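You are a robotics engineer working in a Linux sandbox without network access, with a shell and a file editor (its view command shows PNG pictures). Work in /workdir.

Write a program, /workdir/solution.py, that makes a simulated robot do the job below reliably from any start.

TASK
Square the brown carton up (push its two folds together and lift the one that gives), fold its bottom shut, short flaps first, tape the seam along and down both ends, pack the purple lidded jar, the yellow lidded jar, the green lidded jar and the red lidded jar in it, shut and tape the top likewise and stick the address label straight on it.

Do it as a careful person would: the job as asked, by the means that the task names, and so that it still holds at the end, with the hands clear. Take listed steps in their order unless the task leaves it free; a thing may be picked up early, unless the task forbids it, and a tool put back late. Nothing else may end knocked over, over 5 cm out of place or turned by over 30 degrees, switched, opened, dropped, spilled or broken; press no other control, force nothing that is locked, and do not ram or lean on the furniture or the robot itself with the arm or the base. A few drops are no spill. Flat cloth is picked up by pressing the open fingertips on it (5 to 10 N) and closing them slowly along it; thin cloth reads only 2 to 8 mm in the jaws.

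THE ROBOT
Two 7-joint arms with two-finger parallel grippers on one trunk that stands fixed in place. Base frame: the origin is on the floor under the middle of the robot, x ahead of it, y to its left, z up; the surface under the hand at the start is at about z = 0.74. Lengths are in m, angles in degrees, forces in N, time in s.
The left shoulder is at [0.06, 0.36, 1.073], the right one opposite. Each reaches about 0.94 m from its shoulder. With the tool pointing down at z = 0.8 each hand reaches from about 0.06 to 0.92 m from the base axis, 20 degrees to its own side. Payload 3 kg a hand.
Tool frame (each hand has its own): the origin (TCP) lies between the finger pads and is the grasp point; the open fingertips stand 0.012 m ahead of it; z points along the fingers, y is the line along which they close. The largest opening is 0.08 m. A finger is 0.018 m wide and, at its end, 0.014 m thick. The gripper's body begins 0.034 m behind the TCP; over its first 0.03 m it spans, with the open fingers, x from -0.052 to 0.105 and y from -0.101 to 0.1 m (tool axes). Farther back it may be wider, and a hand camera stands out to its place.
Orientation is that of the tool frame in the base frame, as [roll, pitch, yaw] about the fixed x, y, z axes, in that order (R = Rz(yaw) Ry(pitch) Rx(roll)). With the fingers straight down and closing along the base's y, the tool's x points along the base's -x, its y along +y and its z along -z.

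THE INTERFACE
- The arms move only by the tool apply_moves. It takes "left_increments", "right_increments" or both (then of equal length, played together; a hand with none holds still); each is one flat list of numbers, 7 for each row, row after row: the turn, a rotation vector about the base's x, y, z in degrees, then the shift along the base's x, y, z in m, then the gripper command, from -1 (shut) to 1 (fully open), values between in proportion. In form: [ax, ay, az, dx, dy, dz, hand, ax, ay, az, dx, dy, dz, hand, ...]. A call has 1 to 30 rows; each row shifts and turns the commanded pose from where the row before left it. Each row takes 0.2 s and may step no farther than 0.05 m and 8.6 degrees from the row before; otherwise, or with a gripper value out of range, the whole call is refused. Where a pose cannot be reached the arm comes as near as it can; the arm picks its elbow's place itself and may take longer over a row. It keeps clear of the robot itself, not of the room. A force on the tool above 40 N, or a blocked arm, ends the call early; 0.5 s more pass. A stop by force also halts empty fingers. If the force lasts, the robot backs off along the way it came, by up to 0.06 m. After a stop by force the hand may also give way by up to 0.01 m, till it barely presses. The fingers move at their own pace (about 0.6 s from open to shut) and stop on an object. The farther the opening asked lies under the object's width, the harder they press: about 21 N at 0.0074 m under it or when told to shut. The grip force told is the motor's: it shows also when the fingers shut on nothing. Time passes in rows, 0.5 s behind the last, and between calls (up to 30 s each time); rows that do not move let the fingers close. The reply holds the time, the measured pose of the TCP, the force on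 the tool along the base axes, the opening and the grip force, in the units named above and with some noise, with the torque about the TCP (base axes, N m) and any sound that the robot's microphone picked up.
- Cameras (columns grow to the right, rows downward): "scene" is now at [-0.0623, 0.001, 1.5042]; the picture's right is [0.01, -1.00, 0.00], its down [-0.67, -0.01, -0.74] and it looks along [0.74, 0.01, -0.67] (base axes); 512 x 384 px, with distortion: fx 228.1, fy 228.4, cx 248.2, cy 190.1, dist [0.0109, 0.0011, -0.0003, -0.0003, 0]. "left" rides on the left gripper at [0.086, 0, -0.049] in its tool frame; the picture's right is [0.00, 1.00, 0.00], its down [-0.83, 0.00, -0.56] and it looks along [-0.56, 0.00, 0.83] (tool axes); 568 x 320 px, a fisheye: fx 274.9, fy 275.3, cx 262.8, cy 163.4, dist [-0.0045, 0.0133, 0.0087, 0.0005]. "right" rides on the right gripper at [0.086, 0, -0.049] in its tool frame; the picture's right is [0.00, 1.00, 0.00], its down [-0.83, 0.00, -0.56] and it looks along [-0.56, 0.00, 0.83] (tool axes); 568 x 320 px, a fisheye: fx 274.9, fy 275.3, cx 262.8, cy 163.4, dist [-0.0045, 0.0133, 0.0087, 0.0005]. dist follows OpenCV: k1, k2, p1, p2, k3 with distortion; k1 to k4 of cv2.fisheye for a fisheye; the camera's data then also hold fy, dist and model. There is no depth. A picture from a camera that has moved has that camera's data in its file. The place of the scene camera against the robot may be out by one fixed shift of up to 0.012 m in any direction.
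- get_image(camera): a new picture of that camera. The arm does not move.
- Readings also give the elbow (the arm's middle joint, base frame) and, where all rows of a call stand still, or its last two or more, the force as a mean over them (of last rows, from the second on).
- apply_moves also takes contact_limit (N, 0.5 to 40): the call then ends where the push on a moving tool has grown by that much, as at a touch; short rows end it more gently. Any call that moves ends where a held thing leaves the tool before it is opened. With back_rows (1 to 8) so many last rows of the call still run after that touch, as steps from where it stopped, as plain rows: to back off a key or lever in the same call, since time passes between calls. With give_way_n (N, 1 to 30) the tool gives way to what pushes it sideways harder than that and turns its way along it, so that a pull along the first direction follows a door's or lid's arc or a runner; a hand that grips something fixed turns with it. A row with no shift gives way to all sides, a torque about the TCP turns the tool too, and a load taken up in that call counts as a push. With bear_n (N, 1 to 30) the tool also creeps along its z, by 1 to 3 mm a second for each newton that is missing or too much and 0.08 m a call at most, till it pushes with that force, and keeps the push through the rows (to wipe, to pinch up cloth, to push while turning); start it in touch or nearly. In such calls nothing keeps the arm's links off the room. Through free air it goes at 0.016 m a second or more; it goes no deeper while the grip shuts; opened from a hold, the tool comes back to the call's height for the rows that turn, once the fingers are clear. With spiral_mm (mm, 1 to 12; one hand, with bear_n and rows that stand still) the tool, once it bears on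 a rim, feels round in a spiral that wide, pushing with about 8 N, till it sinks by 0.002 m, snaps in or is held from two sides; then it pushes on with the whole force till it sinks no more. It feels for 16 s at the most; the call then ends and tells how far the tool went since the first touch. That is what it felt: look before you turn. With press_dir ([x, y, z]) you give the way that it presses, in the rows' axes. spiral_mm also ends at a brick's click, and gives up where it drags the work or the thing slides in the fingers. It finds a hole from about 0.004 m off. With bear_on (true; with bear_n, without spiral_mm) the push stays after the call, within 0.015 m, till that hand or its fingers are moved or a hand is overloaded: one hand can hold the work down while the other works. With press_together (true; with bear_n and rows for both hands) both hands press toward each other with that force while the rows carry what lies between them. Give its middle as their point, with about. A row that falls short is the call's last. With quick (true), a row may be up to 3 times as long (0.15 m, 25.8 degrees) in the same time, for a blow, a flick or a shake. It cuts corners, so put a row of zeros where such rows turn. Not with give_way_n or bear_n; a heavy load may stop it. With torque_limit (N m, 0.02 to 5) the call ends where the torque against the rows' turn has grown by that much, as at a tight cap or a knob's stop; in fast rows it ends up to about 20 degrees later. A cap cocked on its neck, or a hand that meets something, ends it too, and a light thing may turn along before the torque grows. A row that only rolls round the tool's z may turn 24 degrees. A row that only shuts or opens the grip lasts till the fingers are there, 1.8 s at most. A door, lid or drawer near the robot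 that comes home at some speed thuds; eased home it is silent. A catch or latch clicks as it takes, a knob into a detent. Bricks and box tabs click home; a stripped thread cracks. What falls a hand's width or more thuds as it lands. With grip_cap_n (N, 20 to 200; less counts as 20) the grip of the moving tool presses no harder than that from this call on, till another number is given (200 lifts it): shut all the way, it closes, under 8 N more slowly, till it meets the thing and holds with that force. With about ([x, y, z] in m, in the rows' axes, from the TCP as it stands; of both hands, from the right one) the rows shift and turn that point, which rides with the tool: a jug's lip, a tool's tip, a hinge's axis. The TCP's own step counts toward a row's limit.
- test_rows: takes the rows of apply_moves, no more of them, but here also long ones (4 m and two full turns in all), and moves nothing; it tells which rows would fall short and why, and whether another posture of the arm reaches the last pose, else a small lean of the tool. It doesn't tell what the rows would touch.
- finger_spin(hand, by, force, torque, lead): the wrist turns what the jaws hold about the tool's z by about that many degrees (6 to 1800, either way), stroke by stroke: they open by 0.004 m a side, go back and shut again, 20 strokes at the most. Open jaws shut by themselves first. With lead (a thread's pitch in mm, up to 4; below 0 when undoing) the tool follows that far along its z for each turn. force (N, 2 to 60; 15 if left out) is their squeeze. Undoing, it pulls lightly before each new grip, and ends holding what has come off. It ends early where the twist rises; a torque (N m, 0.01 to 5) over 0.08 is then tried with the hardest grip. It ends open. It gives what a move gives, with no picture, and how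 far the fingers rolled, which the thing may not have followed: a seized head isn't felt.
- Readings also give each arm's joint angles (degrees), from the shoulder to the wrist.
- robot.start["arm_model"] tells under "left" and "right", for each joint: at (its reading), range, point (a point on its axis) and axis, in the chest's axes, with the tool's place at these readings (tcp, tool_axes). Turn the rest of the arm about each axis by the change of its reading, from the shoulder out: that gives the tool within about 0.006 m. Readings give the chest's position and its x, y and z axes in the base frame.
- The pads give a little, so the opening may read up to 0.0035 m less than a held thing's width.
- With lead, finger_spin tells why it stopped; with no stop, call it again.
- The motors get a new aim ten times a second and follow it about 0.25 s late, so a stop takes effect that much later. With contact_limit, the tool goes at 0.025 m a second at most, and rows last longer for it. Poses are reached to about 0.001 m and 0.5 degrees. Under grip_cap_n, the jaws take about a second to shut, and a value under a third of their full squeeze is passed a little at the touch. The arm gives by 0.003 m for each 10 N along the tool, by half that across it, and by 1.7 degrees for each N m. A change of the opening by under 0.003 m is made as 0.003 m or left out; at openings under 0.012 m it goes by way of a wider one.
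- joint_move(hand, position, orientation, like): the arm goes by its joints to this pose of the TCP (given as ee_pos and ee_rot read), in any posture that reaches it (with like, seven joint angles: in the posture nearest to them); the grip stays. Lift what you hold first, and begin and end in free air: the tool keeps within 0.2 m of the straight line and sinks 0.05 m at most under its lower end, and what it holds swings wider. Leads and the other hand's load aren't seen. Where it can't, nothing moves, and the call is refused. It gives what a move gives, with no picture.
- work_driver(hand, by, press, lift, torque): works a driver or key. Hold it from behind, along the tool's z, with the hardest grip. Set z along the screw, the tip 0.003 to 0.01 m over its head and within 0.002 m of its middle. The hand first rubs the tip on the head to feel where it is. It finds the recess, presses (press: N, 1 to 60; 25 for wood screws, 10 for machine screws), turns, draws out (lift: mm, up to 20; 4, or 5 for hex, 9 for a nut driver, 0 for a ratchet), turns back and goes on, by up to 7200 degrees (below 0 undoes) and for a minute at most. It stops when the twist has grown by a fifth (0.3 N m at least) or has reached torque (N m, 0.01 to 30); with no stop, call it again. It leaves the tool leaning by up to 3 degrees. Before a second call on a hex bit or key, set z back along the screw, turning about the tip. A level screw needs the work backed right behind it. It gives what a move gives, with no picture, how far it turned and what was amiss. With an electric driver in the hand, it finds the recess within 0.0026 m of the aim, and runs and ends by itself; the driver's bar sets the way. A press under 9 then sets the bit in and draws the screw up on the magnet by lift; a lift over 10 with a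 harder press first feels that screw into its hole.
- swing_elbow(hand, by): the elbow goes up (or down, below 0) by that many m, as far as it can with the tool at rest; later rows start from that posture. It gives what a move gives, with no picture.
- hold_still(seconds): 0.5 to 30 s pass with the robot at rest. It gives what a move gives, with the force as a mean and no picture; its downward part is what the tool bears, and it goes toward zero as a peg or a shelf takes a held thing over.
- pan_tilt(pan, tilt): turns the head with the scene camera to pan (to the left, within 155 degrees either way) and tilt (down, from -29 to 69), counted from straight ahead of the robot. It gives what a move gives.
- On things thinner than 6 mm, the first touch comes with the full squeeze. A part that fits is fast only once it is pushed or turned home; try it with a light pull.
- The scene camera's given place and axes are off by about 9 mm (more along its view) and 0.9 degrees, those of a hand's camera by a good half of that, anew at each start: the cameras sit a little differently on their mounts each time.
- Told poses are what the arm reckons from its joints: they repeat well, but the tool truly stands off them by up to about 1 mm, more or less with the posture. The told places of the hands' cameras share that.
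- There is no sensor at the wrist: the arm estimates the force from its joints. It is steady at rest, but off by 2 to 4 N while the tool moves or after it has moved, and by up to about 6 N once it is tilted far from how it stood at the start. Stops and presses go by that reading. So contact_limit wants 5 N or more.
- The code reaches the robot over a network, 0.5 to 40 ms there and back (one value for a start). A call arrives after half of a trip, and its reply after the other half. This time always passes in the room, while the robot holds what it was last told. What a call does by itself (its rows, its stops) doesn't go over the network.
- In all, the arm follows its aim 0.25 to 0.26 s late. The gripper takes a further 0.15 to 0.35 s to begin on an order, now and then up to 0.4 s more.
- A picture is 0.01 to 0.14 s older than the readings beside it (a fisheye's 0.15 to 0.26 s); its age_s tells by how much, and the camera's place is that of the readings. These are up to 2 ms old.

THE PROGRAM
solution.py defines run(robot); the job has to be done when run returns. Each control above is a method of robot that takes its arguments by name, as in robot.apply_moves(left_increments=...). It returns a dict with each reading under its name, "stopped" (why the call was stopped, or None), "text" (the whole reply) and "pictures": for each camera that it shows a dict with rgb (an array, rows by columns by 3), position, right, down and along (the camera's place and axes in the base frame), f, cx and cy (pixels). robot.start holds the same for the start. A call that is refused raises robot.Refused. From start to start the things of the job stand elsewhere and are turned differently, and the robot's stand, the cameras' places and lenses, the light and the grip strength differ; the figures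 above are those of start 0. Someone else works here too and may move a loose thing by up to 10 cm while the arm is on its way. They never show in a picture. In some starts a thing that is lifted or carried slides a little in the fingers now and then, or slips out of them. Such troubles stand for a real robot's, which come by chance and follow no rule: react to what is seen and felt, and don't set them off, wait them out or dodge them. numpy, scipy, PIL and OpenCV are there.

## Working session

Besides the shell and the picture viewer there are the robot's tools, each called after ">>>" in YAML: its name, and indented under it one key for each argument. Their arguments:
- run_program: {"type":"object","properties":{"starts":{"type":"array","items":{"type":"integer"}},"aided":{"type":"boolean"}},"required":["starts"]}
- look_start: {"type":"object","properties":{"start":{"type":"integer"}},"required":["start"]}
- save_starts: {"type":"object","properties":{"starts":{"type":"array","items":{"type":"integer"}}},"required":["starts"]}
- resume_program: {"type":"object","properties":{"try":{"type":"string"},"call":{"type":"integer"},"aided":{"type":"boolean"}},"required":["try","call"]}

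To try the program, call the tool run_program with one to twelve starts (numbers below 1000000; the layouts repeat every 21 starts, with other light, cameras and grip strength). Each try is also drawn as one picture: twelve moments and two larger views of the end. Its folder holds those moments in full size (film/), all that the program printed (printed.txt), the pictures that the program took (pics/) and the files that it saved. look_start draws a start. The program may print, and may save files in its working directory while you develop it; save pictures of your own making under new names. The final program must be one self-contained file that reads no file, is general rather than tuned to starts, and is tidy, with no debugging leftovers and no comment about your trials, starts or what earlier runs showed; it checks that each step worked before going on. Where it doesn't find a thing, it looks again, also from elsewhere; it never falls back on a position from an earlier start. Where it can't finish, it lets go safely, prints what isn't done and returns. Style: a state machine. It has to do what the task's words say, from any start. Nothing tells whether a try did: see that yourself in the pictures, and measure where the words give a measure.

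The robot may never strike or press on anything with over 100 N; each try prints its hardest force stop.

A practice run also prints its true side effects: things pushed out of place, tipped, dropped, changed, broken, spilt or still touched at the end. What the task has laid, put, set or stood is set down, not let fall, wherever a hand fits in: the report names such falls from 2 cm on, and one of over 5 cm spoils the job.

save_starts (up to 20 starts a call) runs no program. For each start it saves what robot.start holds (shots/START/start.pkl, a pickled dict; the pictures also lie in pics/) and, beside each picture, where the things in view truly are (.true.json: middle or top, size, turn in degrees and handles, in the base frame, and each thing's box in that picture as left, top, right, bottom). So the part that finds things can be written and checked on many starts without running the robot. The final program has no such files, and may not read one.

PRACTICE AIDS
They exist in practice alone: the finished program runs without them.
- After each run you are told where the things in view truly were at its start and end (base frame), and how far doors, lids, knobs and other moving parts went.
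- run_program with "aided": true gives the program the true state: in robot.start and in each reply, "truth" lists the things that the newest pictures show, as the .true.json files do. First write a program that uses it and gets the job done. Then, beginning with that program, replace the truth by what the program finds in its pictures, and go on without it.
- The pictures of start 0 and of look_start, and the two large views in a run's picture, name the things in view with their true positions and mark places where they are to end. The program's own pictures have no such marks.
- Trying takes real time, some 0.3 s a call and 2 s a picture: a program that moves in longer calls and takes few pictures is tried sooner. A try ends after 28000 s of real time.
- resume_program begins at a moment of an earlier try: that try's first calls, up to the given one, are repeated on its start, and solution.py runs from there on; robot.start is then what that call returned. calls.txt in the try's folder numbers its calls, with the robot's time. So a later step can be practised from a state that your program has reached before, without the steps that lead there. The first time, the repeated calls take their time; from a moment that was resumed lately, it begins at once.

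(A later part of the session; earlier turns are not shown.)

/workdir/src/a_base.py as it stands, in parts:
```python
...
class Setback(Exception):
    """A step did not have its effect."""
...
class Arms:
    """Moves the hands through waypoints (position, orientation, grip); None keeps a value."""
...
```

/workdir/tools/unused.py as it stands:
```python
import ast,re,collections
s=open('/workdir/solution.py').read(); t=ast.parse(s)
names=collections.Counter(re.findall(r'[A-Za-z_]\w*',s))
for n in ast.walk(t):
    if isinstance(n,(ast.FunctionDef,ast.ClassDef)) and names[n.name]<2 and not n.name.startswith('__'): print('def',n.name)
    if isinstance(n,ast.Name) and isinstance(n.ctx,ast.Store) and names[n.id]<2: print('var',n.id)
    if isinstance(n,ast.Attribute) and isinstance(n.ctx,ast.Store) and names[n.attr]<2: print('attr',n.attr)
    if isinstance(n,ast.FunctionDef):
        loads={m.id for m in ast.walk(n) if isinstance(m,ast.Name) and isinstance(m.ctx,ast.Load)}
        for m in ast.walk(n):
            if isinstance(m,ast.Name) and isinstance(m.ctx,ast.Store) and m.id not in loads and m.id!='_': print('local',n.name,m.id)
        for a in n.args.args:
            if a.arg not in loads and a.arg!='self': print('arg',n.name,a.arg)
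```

```bash
cd /workdir; sed -n 50,225p src/c_job.py; sed -n 885,1010p src/c_job.py
```

```text
Load = collections.namedtuple("Load", "name hand width origin")


def looking(x, y, z, turn):
    return vec(x, y, z), rot(Z, turn) @ DOWN


class Job:
    """The state machine: each state is a method that does one step and names the next state."""

    def __init__(self, robot):
        self.arms = Arms(robot)
        self.eyes = Eyes(self.arms)
        self.state, self.visits = "survey", collections.Counter()
        self.edge = self.flat = self.carton = None
        self.gun = self.gun_home = self.gun_grasp = self.berth = self.load = self.jar_foot = None
        self.jut = self.hanging = 0.0
        self.gun_astray = self.taped = self.label_laid = self.labelled = False
        self.packed, self.misses = [], collections.Counter()

    def work(self):
        while self.state != "done":
            try:
                self.state = self.step()
            except Setback as trouble:
                print(f"Setback in {self.state}: {trouble}")
                self.state = "done" if self.state == "give_up" else "recover"

    def step(self):
        stage = (self.state, self.carton is not None and self.carton.upright, len(self.packed))
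        self.visits[stage] += 1
        if self.visits[stage] > PATIENCE.get(self.state, 6):
            return "give_up"
        return getattr(self, self.state)()

    def recover(self):
        """Goes on with what a hand still holds, or else clears the hands and looks at how things stand."""
        arms, load = self.arms, self.load
        arms.wait(1)
        if load is None or not arms.holds(load.hand, load.width):
            self.load = None
            self.withdraw()
            return "take_stock" if self.carton else "size_up" if self.edge else "survey"
        with contextlib.suppress(Setback):
            arms.move(load.hand, arms.shifted(load.hand, 0.12 * Z), step=0.015)
        if load.name.split()[0] in JARS:
            arms.go(left=(vec(0.6, 0.25, 0.98),), step=0.025)
            self.hover("right")
            arms.go(right=RIGHT_ASIDE)
            return "put_jar"
        return {"carton": "stand_carton", "fallen jar": "stand_jar", "tape gun": "return_gun",
                "stray gun": "bring_gun", "label": "lay_label"}[load.name]

    def withdraw(self):
        arms = self.arms
        arms.both(lambda h: [(None, None, min(OPEN, opening(arms.gap(h) + 0.012)))] * 4)
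        for hand in HANDS:
            position, tool = arms.aim[hand]
            clear = position - 0.04 * tool[:, 2]
            if position[2] < OVERHEAD - 0.03:
                with contextlib.suppress(Setback):      # a stretched arm rises as far as it can
                    arms.move(hand, [(clear,), (level(clear, OVERHEAD),)], step=0.02)
        for hand in HANDS:
            arms.swing(hand, vec(0.52, SIDE[hand] * 0.3, OVERHEAD), DOWN, PLAIN_POSTURE[hand])

    def give_up(self):
        upright = self.carton is not None and self.carton.upright
        steps = {"squaring the carton up": self.carton is not None,
                 "shutting and taping the bottom": upright or self.taped,
                 **{f"packing the {colour} jar": colour in self.packed for colour in JARS},
                 "shutting and taping the top": upright and self.taped,
                 "putting the tape gun back": not self.gun_astray,
                 "sticking the label on straight": self.labelled}
        print("Not done: " + "; ".join(step for step, done in steps.items() if not done))
        if self.load:
            hand, (position, tool) = self.load.hand, self.load.origin
            self.arms.move(hand, [(position + 0.15 * Z, tool), (position + 0.02 * Z,)], step=0.02)
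            self.set_down(position)
        self.withdraw()
        return "done"

    # ---- holding

    def grasp(self, name, hand, width):
        """Shuts the hand on a thing and lifts it a little, to see that it holds."""
        arms = self.arms
        arms.set_grip(hand, SHUT)
        if not arms.holds(hand, width):
            raise Setback(f"the fingers have not taken the {name}")
        self.load = Load(name, hand, width, arms.aim[hand])
        arms.move(hand, arms.shifted(hand, 0.03 * Z), step=0.01)

    def set_down(self, place):
        """Lowers the load till it is there or stands on something, and lets it go."""
        _, hand, width, _ = self.load
        self.arms.move(hand, (place,), step=0.004, contact_limit=12)
        self.load = None
        self.arms.set_grip(hand, opening(min(0.06, width + 0.026)))

    # ---- looking

    def survey(self):
        """Shows each hand's camera its side of the table from several sides, to learn how it truly sits."""
        arms, views = self.arms, {h: [] for h in HANDS}
        for x, y, z, turn in SURVEY:
            arms.both(lambda h: (vec(x, SIDE[h] * y - 0.03, z), rot(Z, SIDE[h] * turn) @ DOWN, OPEN))
            for view, hand in zip(self.eyes.shoot(*HANDS), HANDS):
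                views[hand].append(view)
        if not all(self.eyes.calibrate(hand, views[hand]) for hand in HANDS):
            raise Setback("the pictures of the table do not agree")
        self.edge = self.eyes.table_edge(views["left"] + views["right"])
        self.flat = Flat(vec(self.edge + 0.17, 0.01, 0), 0.0)
        return "size_up"

    def find(self, name, finder, *viewpoints):
        """Looks from one viewpoint after the other, each the poses of one or both hands, till the thing is seen."""
        arms = self.arms
        for poses in viewpoints:
            with contextlib.suppress(FellShort):    # a look from nearby does as well
                arms.go(**{h: [(level(arms.aim[h][0], max(position[2], arms.aim[h][0][2])),), (position, tool, OPEN)]
                           for h, (position, tool) in poses.items()})
            found = finder(self.eyes.shoot(*poses))
            for hand in poses:
                arms.realign(hand)
            if found is not None:
                return found
        raise Setback(f"the {name} is not to be seen")

    def scan(self, name, finder, hand, spots):
        return self.find(name, finder, *({hand: looking(*spot)} for spot in spots))

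    def size_up(self):
        """Looks at the lying carton and names the step that is due."""
        guess = self.flat
        self.flat = flat = self.find(
            "flat carton", lambda views: self.eyes.flat(views, guess),
            *({h: (guess.at(-0.04, SIDE[h] * 0.13 - 0.06, z), leaning(heading(SIDE[h] * turn), 0)) for h in HANDS}
              for z, turn in ((0.97, 110), (1.08, 130))))
        off = np.abs(flat.middle - self.at_edge().middle)
        if flat.angle < 14:
            return "square_up" if off.max() < 0.013 and abs(flat.yaw) < 5 else "draw_near"
        return "pinch_flap" if off[0] < 0.025 and off[1] < 0.06 and abs(flat.yaw) < 12 else "draw_near"

    def hover(self, *hands):
        """Raises the hands beside the standing carton, their cameras toward it, and finds it."""
        for _ in range(3):
            guess = self.carton
            self.carton = self.find(
                "carton", lambda views: self.eyes.carton(views, guess),
                *({h: (guess.at(-0.03, SIDE[h] * aside, z), leaning(SIDE[h] * guess.v, lean)) for h in hands}
                  for aside, z, lean in ((0.09, 0.14, 5), (0.14, 0.22, 0))))
            if np.linalg.norm(self.carton.lid - guess.lid) < 0.03:
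                break
        return self.carton

    def take_stock(self):
        """Looks at the standing carton and names the step that is due."""
        carton = self.hover(*HANDS)
        long, short = ([carton.flaps[flap] for flap in pair.values()] for pair in (LONG_FLAP, SHORT_FLAP))
        if self.gun_astray:
            return "seize_gun"
        self.berth = spot = self.on_work_spot(carton.upright)
        if min(long) > FOLDED and (np.abs(carton.lid - spot.lid).max() > 0.025 or abs(carton.yaw - spot.yaw) > 9):
            return "slide_carton"
        if self.label_laid:
            return "smooth_label"
        if self.taped:
            return "fetch_label" if carton.upright else "turn_over"
        if carton.shut:
            return "check_tape"
        if carton.upright and len(self.packed) < len(JARS):
            if max(long + short) > SPLAYED:
                return "splay_long" if max(long) > SPLAYED else "splay_short"
            self.packed = [colour for colour in JARS[:len(self.packed) + 1]
                           if self.eyes.in_carton(self.eyes.latest, colour, carton)]
            if len(self.packed) < len(JARS):
        if seen is None:
            raise Setback(f"the {colour} jar is no longer where it lay")
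        hold, tool = on_jar(*seen)[-1]
        arms.go(left=(hold + 0.06 * Z, tool))
        if not arms.go(left=(hold,), step=0.005, contact_limit=8):
            raise Setback("the fingers have met something beside the fallen jar")
        self.grasp("fallen jar", "left", 2 * LID_RADIUS)
        return "stand_jar"

    def stand_jar(self):
        """Stands the jar in front of the board, with the hand coming in from the side."""
        arms, place = self.arms, vec(self.edge + 0.065, 0.22, TABLE + JAR_HEIGHT / 2 + LID_HOLD)
        tool = frame(heading(-70) * cosd(LID_LEAN) - Z * sind(LID_LEAN), Z)
        arms.go(left=(level(arms.aim["left"][0], 0.92),), step=0.025)
        arms.swing("left", level(place, 0.92), tool, JAR_POSTURE)
        arms.go(left=(place + 0.015 * Z,), step=0.015)
        self.set_down(place)
        arms.go(left=[(place - 0.05 * tool[:, 2], tool, OPEN), (level(place - 0.05 * tool[:, 2], 0.95),)], step=0.015)
        arms.swing("left", vec(0.6, 0.25, 1.0), DOWN, PLAIN_POSTURE["left"])
        return "take_jar"

    # ---- labelling

    def fetch_label(self):
        """Pinches the label's overhanging end and peels it off the feeder."""
        arms = self.arms
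        middle, yaw = self.scan("label", lambda views: self.eyes.label(views, *LABEL_AREA, 0, 40), "right", LABEL_VIEWS)
        ahead = heading(yaw)
        tool = frame(ahead * cosd(42) - Z * sind(42), -heading(yaw + 90))

        def tips(x, z):
            return middle + (x + LABEL_PINCH - LABEL_LENGTH / 2) * ahead + z * Z - TIP * tool[:, 2], tool

        arms.go(left=(self.carton.at(0, 0.2, 0.14),), right=(vec(0.6, -0.33, 1.0), rot(Z, 90) @ DOWN, opening(0.03)))
        arms.swing("right", *tips(-0.06, 0.13), LABEL_POSTURE)
        arms.go(right=tips(-0.04, 0.07))
        seen = self.eyes.label(self.eyes.shoot("right"), middle, 0.012, yaw, 4)
        if seen is None:
            raise Setback("the label is no longer where it was")
        middle = seen[0]
        arms.go(right=tips(-0.035, 0), step=0.02)
        arms.go(right=tips(0, 0), step=0.008)
        arms.set_grip("right", opening(0.016))
        arms.go(right=[tips(0.002, 0.01), tips(0.006, 0.02)], step=0.005)
        arms.set_grip("right", SHUT)
        self.load = Load("label", "right", 0.0, arms.aim["right"])
        arms.go(right=[tips(*place) for place in ((0.01, 0.04), (0.015, 0.07), (0, 0.11), (-0.03, 0.15))], step=0.008)
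        if arms.gap("right") < 0.0001 and self.eyes.label(self.eyes.shoot("right"), middle, 0.012, yaw, 4):
            self.load = None
            raise Setback("the label has stayed on the feeder")
        return "lay_label"

    def lay_label(self):
        """Touches the hanging end down and rolls the label onto the lid; the left hand keeps it there."""
        arms, carton = self.arms, self.carton
        tool = frame(carton.u * cosd(35) - Z * sind(35), -carton.v)
        end = LABEL_PLACE[0] + LABEL_LENGTH / 2

        def tips(back, z):
            return carton.at(end - back, LABEL_PLACE[1], z) - TIP * tool[:, 2], tool

        arms.go(right=tips(0.068, 0.13))
        arms.go(right=[tips(*place) for place in ((0.068, 0.07), (0.082, 0.05), (0.092, 0.03), (0.0965, 0.017))],
                step=0.004)
        self.load, self.label_laid = None, True
        press = rot(carton.u, -12) @ frame(-Z, carton.u)
        arms.go(left=[(carton.at(0.06, 0.14, 0.08), press, SHUT), (carton.at(end, LABEL_PLACE[1], 0.05),),
                      (carton.at(end - 0.013, LABEL_PLACE[1], 0.018),)])
        self.press_down("left", 8, 0.015)
        arms.set_grip("right", opening(0.014))
        arms.go(right=[tips(0.105, 0.019), tips(0.12, 0.02), tips(0.15, 0.03)], step=0.003)
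        arms.go(left=arms.shifted("left", 0.05 * Z), right=tips(0.2, 0.12))
        return "smooth_label"

    def smooth_label(self):
        arms, carton = self.arms, self.carton
        tool = leaning(-carton.u, 0)
        arms.go(left=[(carton.at(0.03, 0.14, 0.12),), (carton.at(-0.03, 0.2, 0.14), leaning(carton.v, 5), OPEN)])
        arms.swing("right", carton.at(-0.06, -0.05, 0.14), tool, PLAIN_POSTURE["right"])
        for gap in (0.004, 0.042):
            path = []
            for u in LABEL_PLACE[0] + np.linspace(1, -1, 7) * (LABEL_LENGTH / 2 - 0.008):
                path += [(carton.at(u, LABEL_PLACE[1], z), tool, opening(gap)) for z in (0.018, 0.005, 0.005, 0.018)]
            arms.go(right=(carton.at(0, LABEL_PLACE[1], 0.04), tool, opening(gap)))
            arms.go(right=path, step=0.005)
        return "check_label"

    def check_label(self):
        carton = self.hover(*HANDS)
        seen = self.eyes.label(self.eyes.latest, carton.at(*LABEL_PLACE, 0), 0.04, carton.yaw, 40)
        if seen is None:
            self.label_laid = False
            raise Setback("the label is not on the lid")
        self.labelled = abs(seen[1] - carton.yaw) < 5
        return "stand_clear" if self.labelled else "give_up"

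    def stand_clear(self):
        self.arms.both(lambda h: (vec(0.5, SIDE[h] * 0.3, OVERHEAD), DOWN, OPEN))
        return "done"


def run(robot):
    Job(robot).work()
```

```bash
cd /workdir; sed -n 95,260p src/a_base.py
```

```text
    return vec(*itertools.product(*(np.linspace(a, b, 2 + int((b - a) / pitch)) for a, b in zip(corner, far_corner))))


def intrusion(points, middle, turn, half):
    """How deep the points reach into a box."""
    return max(0.0, (half - np.abs((points - middle) @ turn)).min(axis=1).max())


DOWN = frame(-Z, -X)
# The gripper's body and its camera in the tool's axes, with the room that they pass through on their way in.
HAND_ROOM = np.concatenate([lattice((-0.032, -0.1, -0.2), (0.032, 0.1, -0.034), 0.035),
                            lattice((-0.052, -0.035, -0.2), (0.105, 0.035, -0.034), 0.035)])


class Setback(Exception):
    """A step did not have its effect."""


class FellShort(Setback):
    """A pose was out of the arm's reach."""


# ---------------------------------------------------------------- arms


class Arms:
    """Moves the hands through waypoints (position, orientation, grip); None keeps a value."""

    def __init__(self, robot):
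        self.robot = robot
        self.reading = dict(robot.start)
        self.aim = {h: self.pose(h) for h in HANDS}
        self.grip = {h: float(np.clip(opening(self.gap(h)), SHUT, OPEN)) for h in HANDS}
        self.sounds = []

    def pose(self, hand):
        turn = Rotation.from_euler("xyz", self.reading[hand + "_ee_rot"], degrees=True)
        return vec(*self.reading[hand + "_ee_pos"]), turn.as_matrix()

    def force(self, hand):
        return vec(*self.reading[hand + "_wrist_force"])

    def gap(self, hand):
        return self.reading[hand + "_finger_gap"]

    def holds(self, hand, width):
        return self.grip[hand] == SHUT and -min(0.005, width / 2) <= self.gap(hand) - width < 0.012

    def call(self, control, **arguments):
        try:
            reply = getattr(self.robot, control)(**arguments)
        except self.robot.Refused as refusal:
            raise Setback(str(refusal)) from refusal
        self.reading.update(reply)
        self.sounds += [line for line in reply["text"].splitlines() if line.startswith("heard")]
        return reply

    def heard(self, sound):
        return any(sound in line for line in self.sounds)

    def wait(self, seconds):
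        self.call("hold_still", seconds=seconds)

    def go(self, left=None, right=None, step=0.04, turn=7.0, **options):
        """Returns True if the hands got through, False if a contact stopped them."""
        paths = {h: [w] if isinstance(w, tuple) else w for h, w in zip(HANDS, (left, right)) if w}
        rows, ends = self._rows(paths, step, turn)
        count = len(next(iter(rows.values())))
        for first in range(0, count, 30):
            part = {h + "_increments": np.ravel(rows[h][first:first + 30]).tolist() for h in rows}
            reply = self.call("apply_moves", **part, **options)
            short = [h for h in rows for line in reply["text"].splitlines()
                     if line.startswith(h) and "reach" in line]
            for h in rows:
                self.grip[h] = rows[h][min(first + 30, count) - 1][6]
            if reply["stopped"] or short:
                for h in rows:
                    self.aim[h] = self.pose(h)
                if reply["stopped"] and "contact_limit" in options and "left the tool" not in reply["stopped"]:
                    return False
                if reply["stopped"]:
                    raise Setback(reply["stopped"])
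                raise FellShort(f"the {short[0]} hand fell short of its aim")
        for h in rows:
            self.aim[h] = ends[h][:2]
        return True

    def _rows(self, paths, step, turn):
        rows = {h: [] for h in paths}
        now = {h: (*self.aim[h], self.grip[h]) for h in paths}
        for i in range(max(map(len, paths.values()))):
            legs, count = {}, 1
            for h, path in paths.items():
                given = (path[i] if i < len(path) else ()) + (None,) * 3
                goal = tuple(old if new is None else new for old, new in zip(now[h], given))
                shift = goal[0] - now[h][0]
                spin = Rotation.from_matrix(goal[1] @ now[h][1].T).as_rotvec(degrees=True)
                count = max(count, math.ceil(np.linalg.norm(shift) / step - 1e-6),
                            math.ceil(np.linalg.norm(spin) / turn - 1e-6))
                legs[h], now[h] = (spin, shift), goal
            for h, (spin, shift) in legs.items():
                rows[h] += [[*(spin / count), *(shift / count), float(now[h][2])]] * count
        return rows, now

    def move(self, hand, path, **options):
        return self.go(**{hand: path}, **options)

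    def both(self, path_of, **options):
        return self.go(**{h: path_of(h) for h in HANDS}, **options)

    def shifted(self, hand, by):
        return (self.aim[hand][0] + by,)

    def bear_down(self, hand, path, force, **options):
        """Follows the path at whatever height keeps up the push."""
        self.move(hand, path, bear_n=force, press_dir=[0, 0, -1], **options)
        position, tool = self.aim[hand]
        self.aim[hand] = (level(position, self.pose(hand)[0][2]), tool)

    def realign(self, hand):
        """A free hand rests on its aim; where the reckoned aim has drifted off, the reading replaces it."""
        position, tool = self.pose(hand)[0], self.aim[hand][1]
        if np.linalg.norm(position - self.aim[hand][0]) > 0.002:
            self.aim[hand] = (position, tool)

    def set_grip(self, hand, grip):
        self.move(hand, [(None, None, grip)] * 4)

    def swing(self, hand, position, orientation, like):
        """Goes by the joints, into the posture nearest to `like`; where it finds no way, from a little higher up."""
        angles = Rotation.from_matrix(orientation).as_euler("xyz", degrees=True)
        for _ in range(4):
            with contextlib.suppress(Setback):
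                reply = self.call("joint_move", hand=hand, position=position.tolist(),
                                  orientation=angles.tolist(), like=list(like))
                break
            self.move(hand, self.shifted(hand, 0.02 * Z))
        else:
            raise Setback(f"the {hand} arm finds no way into its next posture")
        self.aim[hand] = self.pose(hand) if reply["stopped"] else (position, orientation)
        if reply["stopped"]:
            raise Setback(reply["stopped"])


# ---------------------------------------------------------------- the things

CARD = 0.0036           # thickness of the board
HALF_LENGTH = 0.0968    # from the carton's middle to a short flap's hinge
HALF_WIDTH = 0.0718     # from the carton's middle to a long flap's hinge
WALL = 0.101
FLAP = 0.07
FLAPS = ("left", "right", "near", "far")
SPLAYED, FOLDED = -40, 25     # flaps that rest beyond these angles count as bent out or in
LONG_FLAP = {"left": "left", "right": "right"}      # the flaps that each hand works
SHORT_FLAP = {"left": "near", "right": "far"}


class Flat:
    """The carton on its side; the middle of its lowest long wall is at `middle`."""

    def __init__(self, middle, yaw, angle=2.0):
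        self.middle, self.yaw, self.angle = level(middle, 0), yaw, angle
        self.turn = rot(Z, yaw)

    def at(self, x, y, z):
        """x runs along the tube from the bottom flaps to the top flaps, y toward the left fold."""
```

```bash
cd /workdir; ls -d runs/093*; ls runs/093_start*/snap_*fetch_label.pkl | head -20
cat > exp/d13.py <<'EOF'
# injects setbacks into the label states: INJECT = {(state, k-th call of the state's first visits)}
INJ = dict(todo=[], count=collections.Counter())
_call = Arms.call
def call(self, control, **a):
    job = self.robot.job
    if job is not None and INJ['todo']:
        state, kind, k = INJ['todo'][0]
        if job.state == state:
            if kind == 'refuse' and control == 'joint_move':
                INJ['todo'].pop(0); log('   INJECT refuse'); raise Setback('injected refusal')
            if kind == 'peel' and job.load and control == 'apply_moves':
                r = _call(self, control, **{k_: (v[:7 * k] if k_.endswith('increments') else v) for k_, v in a.items()})
                INJ['todo'].pop(0); log('   INJECT peel'); r = dict(r); r['stopped'] = 'injected stop'; return r
            if kind == 'stop' and control == 'apply_moves':
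                INJ['count'][len(INJ['todo'])] += 1
                if INJ['count'][len(INJ['todo'])] == k:
                    r = dict(_call(self, control, **a))
                    INJ['todo'].pop(0); log('   INJECT stop'); r['stopped'] = 'injected stop'; return r
    return _call(self, control, **a)
Arms.call = call
EOF
echo "INJ['todo'] = [('fetch_label','peel',6), ('lay_label','stop',1), ('smooth_label','refuse',0), ('smooth_label','refuse',0), ('smooth_label','stop',5)]" > exp/d13a.py
echo "INJ['todo'] = [('lay_label','stop',4)]" > exp/d13b.py
grep -A32 "== lay_label" runs/093_start*/log.txt | head -36 | cut -c1-200
```

```text
runs/093_start72
runs/093_start73
runs/093_start74
runs/093_start75
runs/093_start76
runs/093_start77
runs/093_start78
runs/093_start79
runs/093_start80
runs/093_start81
runs/093_start82
runs/093_start83
runs/093_start72/snap_0477_fetch_label.pkl
runs/093_start73/snap_0463_fetch_label.pkl
runs/093_start74/snap_0464_fetch_label.pkl
runs/093_start75/snap_0559_fetch_label.pkl
runs/093_start76/snap_0737_fetch_label.pkl
runs/093_start76/snap_0764_fetch_label.pkl
runs/093_start76/snap_0785_fetch_label.pkl
runs/093_start76/snap_0806_fetch_label.pkl
runs/093_start76/snap_0827_fetch_label.pkl
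runs/093_start76/snap_0848_fetch_label.pkl
runs/093_start76/snap_0869_fetch_label.pkl
runs/093_start77/snap_0464_fetch_label.pkl
runs/093_start78/snap_0463_fetch_label.pkl
runs/093_start79/snap_0462_fetch_label.pkl
runs/093_start80/snap_0471_fetch_label.pkl
runs/093_start81/snap_0462_fetch_label.pkl
runs/093_start82/snap_0465_fetch_label.pkl
runs/093_start83/snap_0461_fetch_label.pkl
runs/093_start72/log.txt:== lay_label (after call 491)
runs/093_start72/log.txt-492 t888 lay_label:1854 |R [617,-62,981] F[-0.3,1.2,0.1] g0.2
runs/093_start72/log.txt-493 t895 lay_label:1855 |R [591,-58,875] F[-1.3,0.5,0.3] g0.2
runs/093_start72/log.txt-494 t896 lay_label:1855 |R [588,-58,869] F[1.1,1.9,0.7] g0.2
runs/093_start72/log.txt-495 t900 lay_label:1858 |L [680,-72,863] F[-0.7,0.0,0.5] g0.0 NEAR [hands l.box-body 11]
runs/093_start72/log.txt-496 t901 press_down:1381 |L [680,-71,859] F[-1.0,-0.5,2.6] g0.0 NEAR [hands l.box-body 11]
runs/093_start72/log.txt-497 t902 press_down:1381 |L [680,-71,859] F[-2.4,1.2,7.6] g0.0 NEAR [hands l.box-body 13]
runs/093_start72/log.txt-498 t904 lay_label:1861 |R [587,-56,869] F[-0.1,2.0,2.5] g13.9 NEAR [hands r.body-box 13]
runs/093_start72/log.txt-499 t908 lay_label:1862 |R [534,-52,882] F[-2.0,-1.2,0.7] g14.3 NEAR [hands r.body-box 15]
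runs/093_start72/log.txt-500 t909 lay_label:1863 |L [680,-70,904] F[1.3,0.5,-1.7] g0.0 |R [485,-44,971] F[-1.0,1.1,1.1] g14.3
runs/093_start72/log.txt-501 t913 lay_label:1864 |L [638,165,985] F[1.6,-0.7,-0.9] g79.4
runs/093_start72/log.txt-== smooth_label (after call 501)
runs/093_start72/log.txt-502 t917 smooth_label:1870 |R [578,-78,984] F[-4.0,-1.7,1.2] g14.3
runs/093_start72/log.txt-503 t918 smooth_label:1875 |R [640,-64,885] F[-1.6,0.0,3.5] g4.4
runs/093_start72/log.txt-504 t925 smooth_label:1876 |R [665,-67,863] F[-0.9,-1.5,0.4] g4.4
runs/093_start72/log.txt-505 t931 smooth_label:1876 |R [620,-61,857] F[-5.0,-1.1,8.6] g4.6
runs/093_start72/log.txt-506 t937 smooth_label:1876 |R [587,-57,862] F[-2.6,-0.3,1.2] g4.4
runs/093_start72/log.txt-507 t938 smooth_label:1875 |R [640,-64,885] F[-1.1,-0.8,1.0] g42.4
runs/093_start72/log.txt-508 t944 smooth_label:1876 |R [665,-67,863] F[-0.9,-2.6,1.5] g42.4
runs/093_start72/log.txt-509 t951 smooth_label:1876 |R [619,-61,857] F[-2.8,-0.4,7.7] g42.6
runs/093_start72/log.txt-510 t956 smooth_label:1876 |R [586,-58,862] F[-1.5,-0.7,-0.2] g42.4
runs/093_start72/log.txt-== check_label (after call 510)
runs/093_start72/log.txt-511 t960 find:1099 |L [625,55,985] F[2.1,0.0,-0.6] g79.4 |R [602,-122,985] F[-0.4,-0.9,0.2] g80.0
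runs/093_start72/log.txt-   CARTON [642,-36] yaw -7.4 skew 2.5 [90,90,90,90] score [[0.45]] ERR [0.2,0.5,0.3]
runs/093_start72/log.txt-   LABEL [639,-64] yaw -7.5 score [[0.81]] ERR [-0.1,1.1,-0.5]
runs/093_start72/log.txt-== stand_clear (after call 514)
runs/093_start72/log.txt-515 t965 stand_clear:1888 |L [500,301,1050] F[1.2,-1.4,-1.2] g79.4 |R [498,-300,1050] F[-1.8,-1.1,0.6] g80.0
--
runs/093_start73/log.txt:== lay_label (after call 477)
runs/093_start73/log.txt-478 t860 lay_label:1854 |R [617,-60,981] F[-0.2,-0.9,0.7] g0.2
runs/093_start73/log.txt-479 t866 lay_label:1855 |R [592,-57,874] F[2.5,1.6,2.1] g0.2
runs/093_start73/log.txt-480 t867 lay_label:1855 |R [591,-58,869] F[3.8,-1.3,2.8] g0.2
runs/093_start73/log.txt-481 t872 lay_label:1858 |L [680,-72,863] F[1.0,0.0,2.0] g0.0 NEAR [hands l.box-body 12]
runs/093_start73/log.txt-482 t873 press_down:1381 |L [681,-72,859] F[0.2,0.6,3.2] g0.0 NEAR [hands l.box-body 10]
runs/093_start73/log.txt-483 t873 press_down:1381 |L [680,-72,858] F[-2.3,1.9,9.0] g0.0 NEAR [hands l.box-body 12]
runs/093_start73/log.txt-484 t875 lay_label:1861 |R [590,-58,869] F[3.1,-0.8,3.1] g13.9 NEAR [hands r.body-box 12]
```

```bash
cd /workdir; grep -E "^==|SETBACK|TRUTH" runs/093_start76/log.txt | tail -40 | cut -c1-220; python3 tools/build.py from=93s73:fetch_label strict=0 keep=0 x=exp/d13.py,exp/d13a.py
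```

```text
== tape_far_end (after call 692)
== tape_seam (after call 698)
== tape_near_end (after call 707) jut 1.9 hang -3.2
== lay_gun (after call 716)
== seize_gun (after call 721)
== take_stock (after call 724)
== check_tape (after call 728)
== take_stock (after call 733)
== fetch_label (after call 737)
SETBACK fetch_label the label is not between the fingers
   TRUTH label[787,-292,928]y-90t53 gun[745,-426,769]y10t0 carton[627,-105,792]y175t90
== recover (after call 754)
== take_stock (after call 760)
== fetch_label (after call 764)
SETBACK fetch_label the label is no longer where it was
   TRUTH label[763,-324,827]y-175t85 gun[745,-426,769]y10t0 carton[627,-105,792]y175t90
== recover (after call 775)
== take_stock (after call 781)
== fetch_label (after call 785)
SETBACK fetch_label the label is no longer where it was
   TRUTH label[764,-326,828]y-173t83 gun[745,-426,769]y10t0 carton[627,-105,792]y175t90
== recover (after call 796)
== take_stock (after call 802)
== fetch_label (after call 806)
SETBACK fetch_label the label is no longer where it was
   TRUTH label[762,-321,826]y-161t88 gun[745,-426,769]y10t0 carton[627,-105,792]y175t90
== recover (after call 817)
== take_stock (after call 823)
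== fetch_label (after call 827)
SETBACK fetch_label the label is no longer where it was
   TRUTH label[764,-327,827]y-172t81 gun[745,-426,769]y10t0 carton[627,-105,792]y175t90
== recover (after call 838)
== take_stock (after call 844)
== fetch_label (after call 848)
SETBACK fetch_label the label is no longer where it was
   TRUTH label[765,-327,827]y-171t82 gun[745,-426,769]y10t0 carton[627,-105,792]y175t90
== recover (after call 859)
== take_stock (after call 865)
== fetch_label (after call 869)
== give_up (after call 869)
resume 093_start73 call 463
```

>>> resume_program:
  try: "093_start73"
  call: 463
  aided: true

```text
start 73: the program ran to its end; ended at 988 s after 70 calls; force stops 0; side effects: none; picture: runs/098_start73/film.png
truly, at the start (base frame, m): purple lidded jar middle [0.772, 0.286, 0.782], turned -100.0 degrees; brown carton inside top [0.67, 0.018, 0.813], turned -111.0 degrees; yellow lidded jar middle [0.769, 0.196, 0.782], turned -82.0 degrees; green lidded jar middle [0.858, 0.283, 0.782], turned -87.0 degrees; red lidded jar middle [0.855, 0.193, 0.782], turned -104.0 degrees; address label middle [0.852, -0.276, 0.815], turned -87.0 degrees; brown carton back wall middle [0.662, -0.128, 0.751], turned to 178.0 degrees (shut 90.0, open 0.0); brown carton back top flap middle [0.743, -0.159, 0.751], turned to 0.0 degrees (shut 90.0, open 0.0); brown carton right bottom flap middle [0.576, -0.123, 0.744], turned to -0.0 degrees (shut 90.0, open 0.0); brown carton back bottom flap middle [0.581, -0.098, 0.751], turned to 0.0 degrees (shut 90.0, open 0.0); brown carton left bottom flap middle [0.644, 0.055, 0.748], turned to 0.0 degrees (shut 90.0, open 0.0); label feeder middle [0.878, -0.274, 0.777], turned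 -87.0 degrees; red tape gun middle [0.746, -0.448, 0.769], turned 20.0 degrees; brown carton front bottom flap middle [0.631, 0.033, 0.742], turned to 0.0 degrees (shut 90.0, open 0.0); brown carton front top flap middle [0.792, -0.029, 0.742], turned to 0.0 degrees (shut 90.0, open 0.0); brown carton left wall middle [0.721, 0.026, 0.748], turned to 2.0 degrees (shut 90.0, open 0.0)
truly, at the end (base frame, m): brown carton middle [0.635, -0.107, 0.792], turned 171.0 degrees; address label middle [0.641, -0.065, 0.845], turned -99.0 degrees; brown carton front top flap middle [0.641, -0.072, 0.843], turned to 90.3 degrees (shut 90.0, open 0.0); brown carton right top flap middle [0.583, -0.025, 0.839], turned to 89.9 degrees (shut 90.0, open 0.0); brown carton right wall middle [0.547, -0.021, 0.792], turned to 87.5 degrees (shut 90.0, open 0.0); brown carton left top flap middle [0.704, -0.046, 0.839], turned to 89.9 degrees (shut 90.0, open 0.0); brown carton back top flap middle [0.646, 0.001, 0.843], turned to 90.2 degrees (shut 90.0, open 0.0); brown carton back wall middle [0.651, 0.036, 0.792], turned to 92.5 degrees (shut 90.0, open 0.0); red tape gun middle [0.75, -0.447, 0.769], turned 19.0 degrees; brown carton left wall middle [0.739, -0.05, 0.792], turned to 87.5 degrees (shut 90.0, open 0.0); parcel board middle [0.813, 0.24, 0.745], turned -92.0 degrees
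truly, parts that move: brown carton back wall turns from 90 (shut) to 0 (open) degrees: 178 at the start, 46.8 to 178 on the way, 92.5 at the end; brown carton back top flap turns from 90 (shut) to 0 (open) degrees: 0 at the start, -117.3 to 90.3 on the way, 90.2 at the end; brown carton right bottom flap turns from 90 (shut) to 0 (open) degrees: -0 at the start, -0 to 100.9 on the way, 89.7 at the end; brown carton back bottom flap turns from 90 (shut) to 0 (open) degrees: 0 at the start, -87.5 to 90.3 on the way, 90 at the end; brown carton left bottom flap turns from 90 (shut) to 0 (open) degrees: 0 at the start, 0 to 102.1 on the way, 89.7 at the end; brown carton front bottom flap turns from 90 (shut) to 0 (open) degrees: 0 at the start, -88.6 to 90.3 on the way, 90 at the end; brown carton front top flap turns from 90 (shut) to 0 (open) degrees: 0 at the start, -118.5 to 90.3 on the way, 90.3 at the end; brown carton left wall turns from 90 (shut) to 0 (open) degrees: 2 at the start, 2 to 133.2 on the way, 87.5 at the end
Setback in fetch_label: injected stop
Setback in lay_label: injected stop
Setback in smooth_label: injected stop
```

```bash
cd /workdir; cut -c1-150 runs/098_start73/log.txt | grep -v "^   [A-Z]* \[" | sed -n 10,80p; python3 tools/build.py from=93s73:fetch_label strict=0 keep=0 x=exp/d13.py,exp/d13b.py
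```

```text
476 t854 fetch_label:1874 |R [804,-279,844] F[-1.7,-1.1,-1.1] g0.2
477 t856 fetch_label:1876 |R [812,-278,886] F[1.4,0.4,-0.4] g0.2
   INJECT peel
SETBACK fetch_label injected stop
   TRUTH yellow[611,2,779]y13t0 green[673,-72,779]y-180t0 red[684,-13,779]y-11t0 label[858,-275,850]y-87t39 gun[750,-447,769]y19t0 carton[637,-107,792
== recover (after call 480)
481 t858 recover:1033 |L [674,160,984] F[-0.2,0.5,0.9] g79.6 |R [812,-278,886] F[1.1,0.7,-0.1] g0.2
482 t861 recover:1039 |R [812,-278,1006] F[-0.6,-0.1,2.9] g0.2
== lay_label (after call 482)
483 t863 lay_label:1891 |R [617,-60,981] F[1.3,0.1,1.6] g0.2
   INJECT stop
SETBACK lay_label injected stop
   TRUTH label[660,-66,941]y-98t45 carton[637,-107,792]y171t90
== recover (after call 486)
487 t864 recover:1033 |L [674,160,984] F[0.9,-0.2,1.2] g79.6 |R [617,-61,980] F[0.5,0.9,0.7] g0.2
488 t867 recover:1039 |R [617,-61,1101] F[1.3,0.2,0.1] g0.2
== lay_label (after call 488)
489 t868 lay_label:1891 |R [617,-62,981] F[0.0,-0.8,1.2] g0.2
490 t874 lay_label:1892 |R [592,-58,875] F[2.8,-1.7,1.1] g0.2
491 t875 lay_label:1892 |R [591,-58,868] F[3.7,-0.1,1.4] g0.2
492 t880 lay_label:1896 |L [681,-72,862] F[0.4,-0.4,1.0] g0.0 NEAR [hands l.box-body 11]
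493 t881 press_down:1399 |L [681,-72,859] F[-0.4,-0.7,3.3] g0.0 NEAR [hands l.box-body 12]
494 t882 press_down:1399 |L [680,-72,858] F[-3.5,1.0,9.1] g0.0 NEAR [hands l.box-body 13]
495 t883 lay_label:1899 |R [590,-58,869] F[3.2,0.5,4.8] g14.1 NEAR [hands r.body-box 13]
496 t888 lay_label:1900 |R [536,-50,881] F[1.3,-0.6,0.9] g14.3 NEAR [hands r.body-box 13]
497 t889 lay_label:1901 |L [681,-71,906] F[0.8,0.1,2.1] g0.0 |R [487,-42,971] F[-1.2,1.2,0.5] g14.3
== smooth_label (after call 497)
498 t893 smooth_label:1907 |L [645,163,984] F[0.9,-0.1,1.0] g80.1
   INJECT refuse
499 t894 smooth_label:1908 |R [486,-42,992] F[1.8,-0.4,1.7] g14.3
   INJECT refuse
500 t895 smooth_label:1908 |R [487,-42,1012] F[0.5,1.1,0.8] g14.3
501 t898 smooth_label:1908 |R [579,-78,985] F[0.8,0.8,0.2] g14.3
502 t900 smooth_label:1913 |R [642,-64,885] F[3.0,1.6,0.1] g4.4
503 t906 smooth_label:1914 |R [666,-68,862] F[1.9,0.3,1.8] g4.4
504 t913 smooth_label:1914 |R [622,-61,858] F[-0.7,-0.9,7.1] g4.8
505 t918 smooth_label:1914 |R [590,-58,862] F[2.3,-0.1,-2.1] g4.4
   INJECT stop
SETBACK smooth_label injected stop
   TRUTH label[641,-65,845]y-99t0 gun[750,-447,769]y19t0 carton[635,-107,792]y171t90
== recover (after call 508)
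509 t920 recover:1033 |L [644,164,984] F[0.5,0.1,1.7] g80.1 |R [590,-57,862] F[2.2,-0.3,-2.2] g4.4
510 t922 withdraw:1050 |L [644,164,984] F[0.4,0.0,1.6] g80.1 |R [590,-57,862] F[2.2,-0.2,-2.0] g16.5
511 t923 withdraw:1056 |L [644,167,1050] F[1.2,0.6,2.2] g80.1
512 t926 withdraw:1056 |R [590,-57,1051] F[2.0,-1.7,-1.6] g16.5
513 t928 withdraw:1058 |L [520,300,1050] F[0.0,-0.6,1.4] g80.1
514 t930 withdraw:1058 |R [520,-300,1050] F[0.8,2.2,-1.8] g16.5 T[-0.52,0.1,0.16]
== take_stock (after call 514)
515 t934 find:1114 |L [629,57,984] F[1.2,0.7,1.7] g80.1 |R [603,-122,984] F[1.2,2.3,-1.8] g79.6
== smooth_label (after call 518)
519 t936 smooth_label:1907 |L [644,167,983] F[1.1,-0.2,1.1] g80.1
520 t940 smooth_label:1908 |R [577,-77,985] F[2.7,1.0,-1.1] g79.6
521 t941 smooth_label:1913 |R [639,-64,885] F[0.6,0.8,0.2] g4.6
522 t948 smooth_label:1914 |R [663,-67,863] F[0.7,0.9,-0.3] g4.6
523 t954 smooth_label:1914 |R [619,-61,857] F[-1.2,-1.0,6.9] g5.1
524 t960 smooth_label:1914 |R [587,-56,862] F[2.5,2.1,-0.8] g4.6
525 t961 smooth_label:1913 |R [640,-64,884] F[2.1,1.5,-2.8] g41.8
526 t967 smooth_label:1914 |R [664,-68,863] F[2.0,0.7,-0.4] g41.8
527 t974 smooth_label:1914 |R [620,-61,858] F[-2.7,-1.4,7.8] g42.2
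528 t979 smooth_label:1914 |R [588,-56,862] F[0.5,1.4,-1.1] g41.8
== check_label (after call 528)
529 t983 find:1114 |L [628,57,983] F[-0.2,0.4,1.1] g80.1 |R [600,-121,984] F[0.4,-0.7,-0.9] g79.6
== stand_clear (after call 532)
533 t988 stand_clear:1927 |L [500,300,1050] F[1.0,0.7,0.2] g80.1 |R [500,-300,1050] F[0.7,1.7,-1.0] g79.6
resume 093_start73 call 463
```

>>> resume_program:
  try: "093_start73"
  call: 463
  aided: true

```text
start 73: the program ran to its end; ended at 950 s after 46 calls; force stops 0; side effects: none; picture: runs/099_start73/film.png
truly, at the start (base frame, m): purple lidded jar middle [0.772, 0.286, 0.782], turned -100.0 degrees; brown carton inside top [0.67, 0.018, 0.813], turned -111.0 degrees; yellow lidded jar middle [0.769, 0.196, 0.782], turned -82.0 degrees; green lidded jar middle [0.858, 0.283, 0.782], turned -87.0 degrees; red lidded jar middle [0.855, 0.193, 0.782], turned -104.0 degrees; address label middle [0.852, -0.276, 0.815], turned -87.0 degrees; brown carton back wall middle [0.662, -0.128, 0.751], turned to 178.0 degrees (shut 90.0, open 0.0); brown carton back top flap middle [0.743, -0.159, 0.751], turned to 0.0 degrees (shut 90.0, open 0.0); brown carton right bottom flap middle [0.576, -0.123, 0.744], turned to -0.0 degrees (shut 90.0, open 0.0); brown carton back bottom flap middle [0.581, -0.098, 0.751], turned to 0.0 degrees (shut 90.0, open 0.0); brown carton left bottom flap middle [0.644, 0.055, 0.748], turned to 0.0 degrees (shut 90.0, open 0.0); label feeder middle [0.878, -0.274, 0.777], turned -87.0 degrees; red tape gun middle [0.746, -0.448, 0.769], turned 20.0 degrees; brown carton front bottom flap middle [0.631, 0.033, 0.742], turned to 0.0 degrees (shut 90.0, open 0.0); brown carton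 front top flap middle [0.792, -0.029, 0.742], turned to 0.0 degrees (shut 90.0, open 0.0); brown carton left wall middle [0.721, 0.026, 0.748], turned to 2.0 degrees (shut 90.0, open 0.0)
truly, at the end (base frame, m): brown carton middle [0.634, -0.107, 0.792], turned 171.0 degrees; address label middle [0.634, -0.063, 0.845], turned -99.0 degrees; brown carton front top flap middle [0.639, -0.072, 0.843], turned to 90.2 degrees (shut 90.0, open 0.0); brown carton right top flap middle [0.582, -0.025, 0.839], turned to 89.9 degrees (shut 90.0, open 0.0); brown carton right wall middle [0.547, -0.02, 0.792], turned to 87.5 degrees (shut 90.0, open 0.0); brown carton left top flap middle [0.703, -0.047, 0.839], turned to 89.9 degrees (shut 90.0, open 0.0); brown carton back top flap middle [0.645, 0.0, 0.843], turned to 90.2 degrees (shut 90.0, open 0.0); brown carton back wall middle [0.651, 0.036, 0.792], turned to 92.5 degrees (shut 90.0, open 0.0); red tape gun middle [0.75, -0.447, 0.769], turned 19.0 degrees; brown carton left wall middle [0.738, -0.051, 0.792], turned to 87.5 degrees (shut 90.0, open 0.0); parcel board middle [0.813, 0.24, 0.745], turned -92.0 degrees
truly, parts that move: brown carton back wall turns from 90 (shut) to 0 (open) degrees: 178 at the start, 92.4 to 178 on the way, 92.5 at the end; brown carton back top flap turns from 90 (shut) to 0 (open) degrees: 0 at the start, 0 to 90.3 on the way, 90.2 at the end; brown carton right bottom flap turns from 90 (shut) to 0 (open) degrees: -0 at the start, -0 to -0 on the way, -0 at the end; brown carton back bottom flap turns from 90 (shut) to 0 (open) degrees: 0 at the start, 0 to 0 on the way, 0 at the end; brown carton left bottom flap turns from 90 (shut) to 0 (open) degrees: 0 at the start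, 0 to 0 on the way, 0 at the end; brown carton front bottom flap turns from 90 (shut) to 0 (open) degrees: 0 at the start, 0 to 90 on the way, 90 at the end; brown carton front top flap turns from 90 (shut) to 0 (open) degrees: 0 at the start, 0 to 90.3 on the way, 90.2 at the end; brown carton left wall turns from 90 (shut) to 0 (open) degrees: 2 at the start, 2 to 87.6 on the way, 87.5 at the end
Setback in lay_label: injected stop
```

```bash
cd /workdir; python3 tools/build.py final; python3 tools/unused.py; awk 'length>120' solution.py | wc -l; wc -l solution.py; grep -nE "truth|open\(|pickle|log\(|print\(" solution.py; cp solution.py tmp/final_100.py; rm -rf tmp/src_100; cp -r src tmp/src_100
```

```text
def run
arg unhidden values
arg unhidden view
arg unfold views
0
1920 solution.py
474:        grey = np.log(view.rgb.astype(np.float32).sum(axis=2) + 10)
883:                warmth = np.log((view.rgb[..., 0] + 5.0) / (view.rgb[..., 2] + 5.0)).astype(np.float32)
1009:                print(f"Setback in {self.state}: {trouble}")
1057:        print("Not done: " + "; ".join(step for step, done in steps.items() if not done))
```

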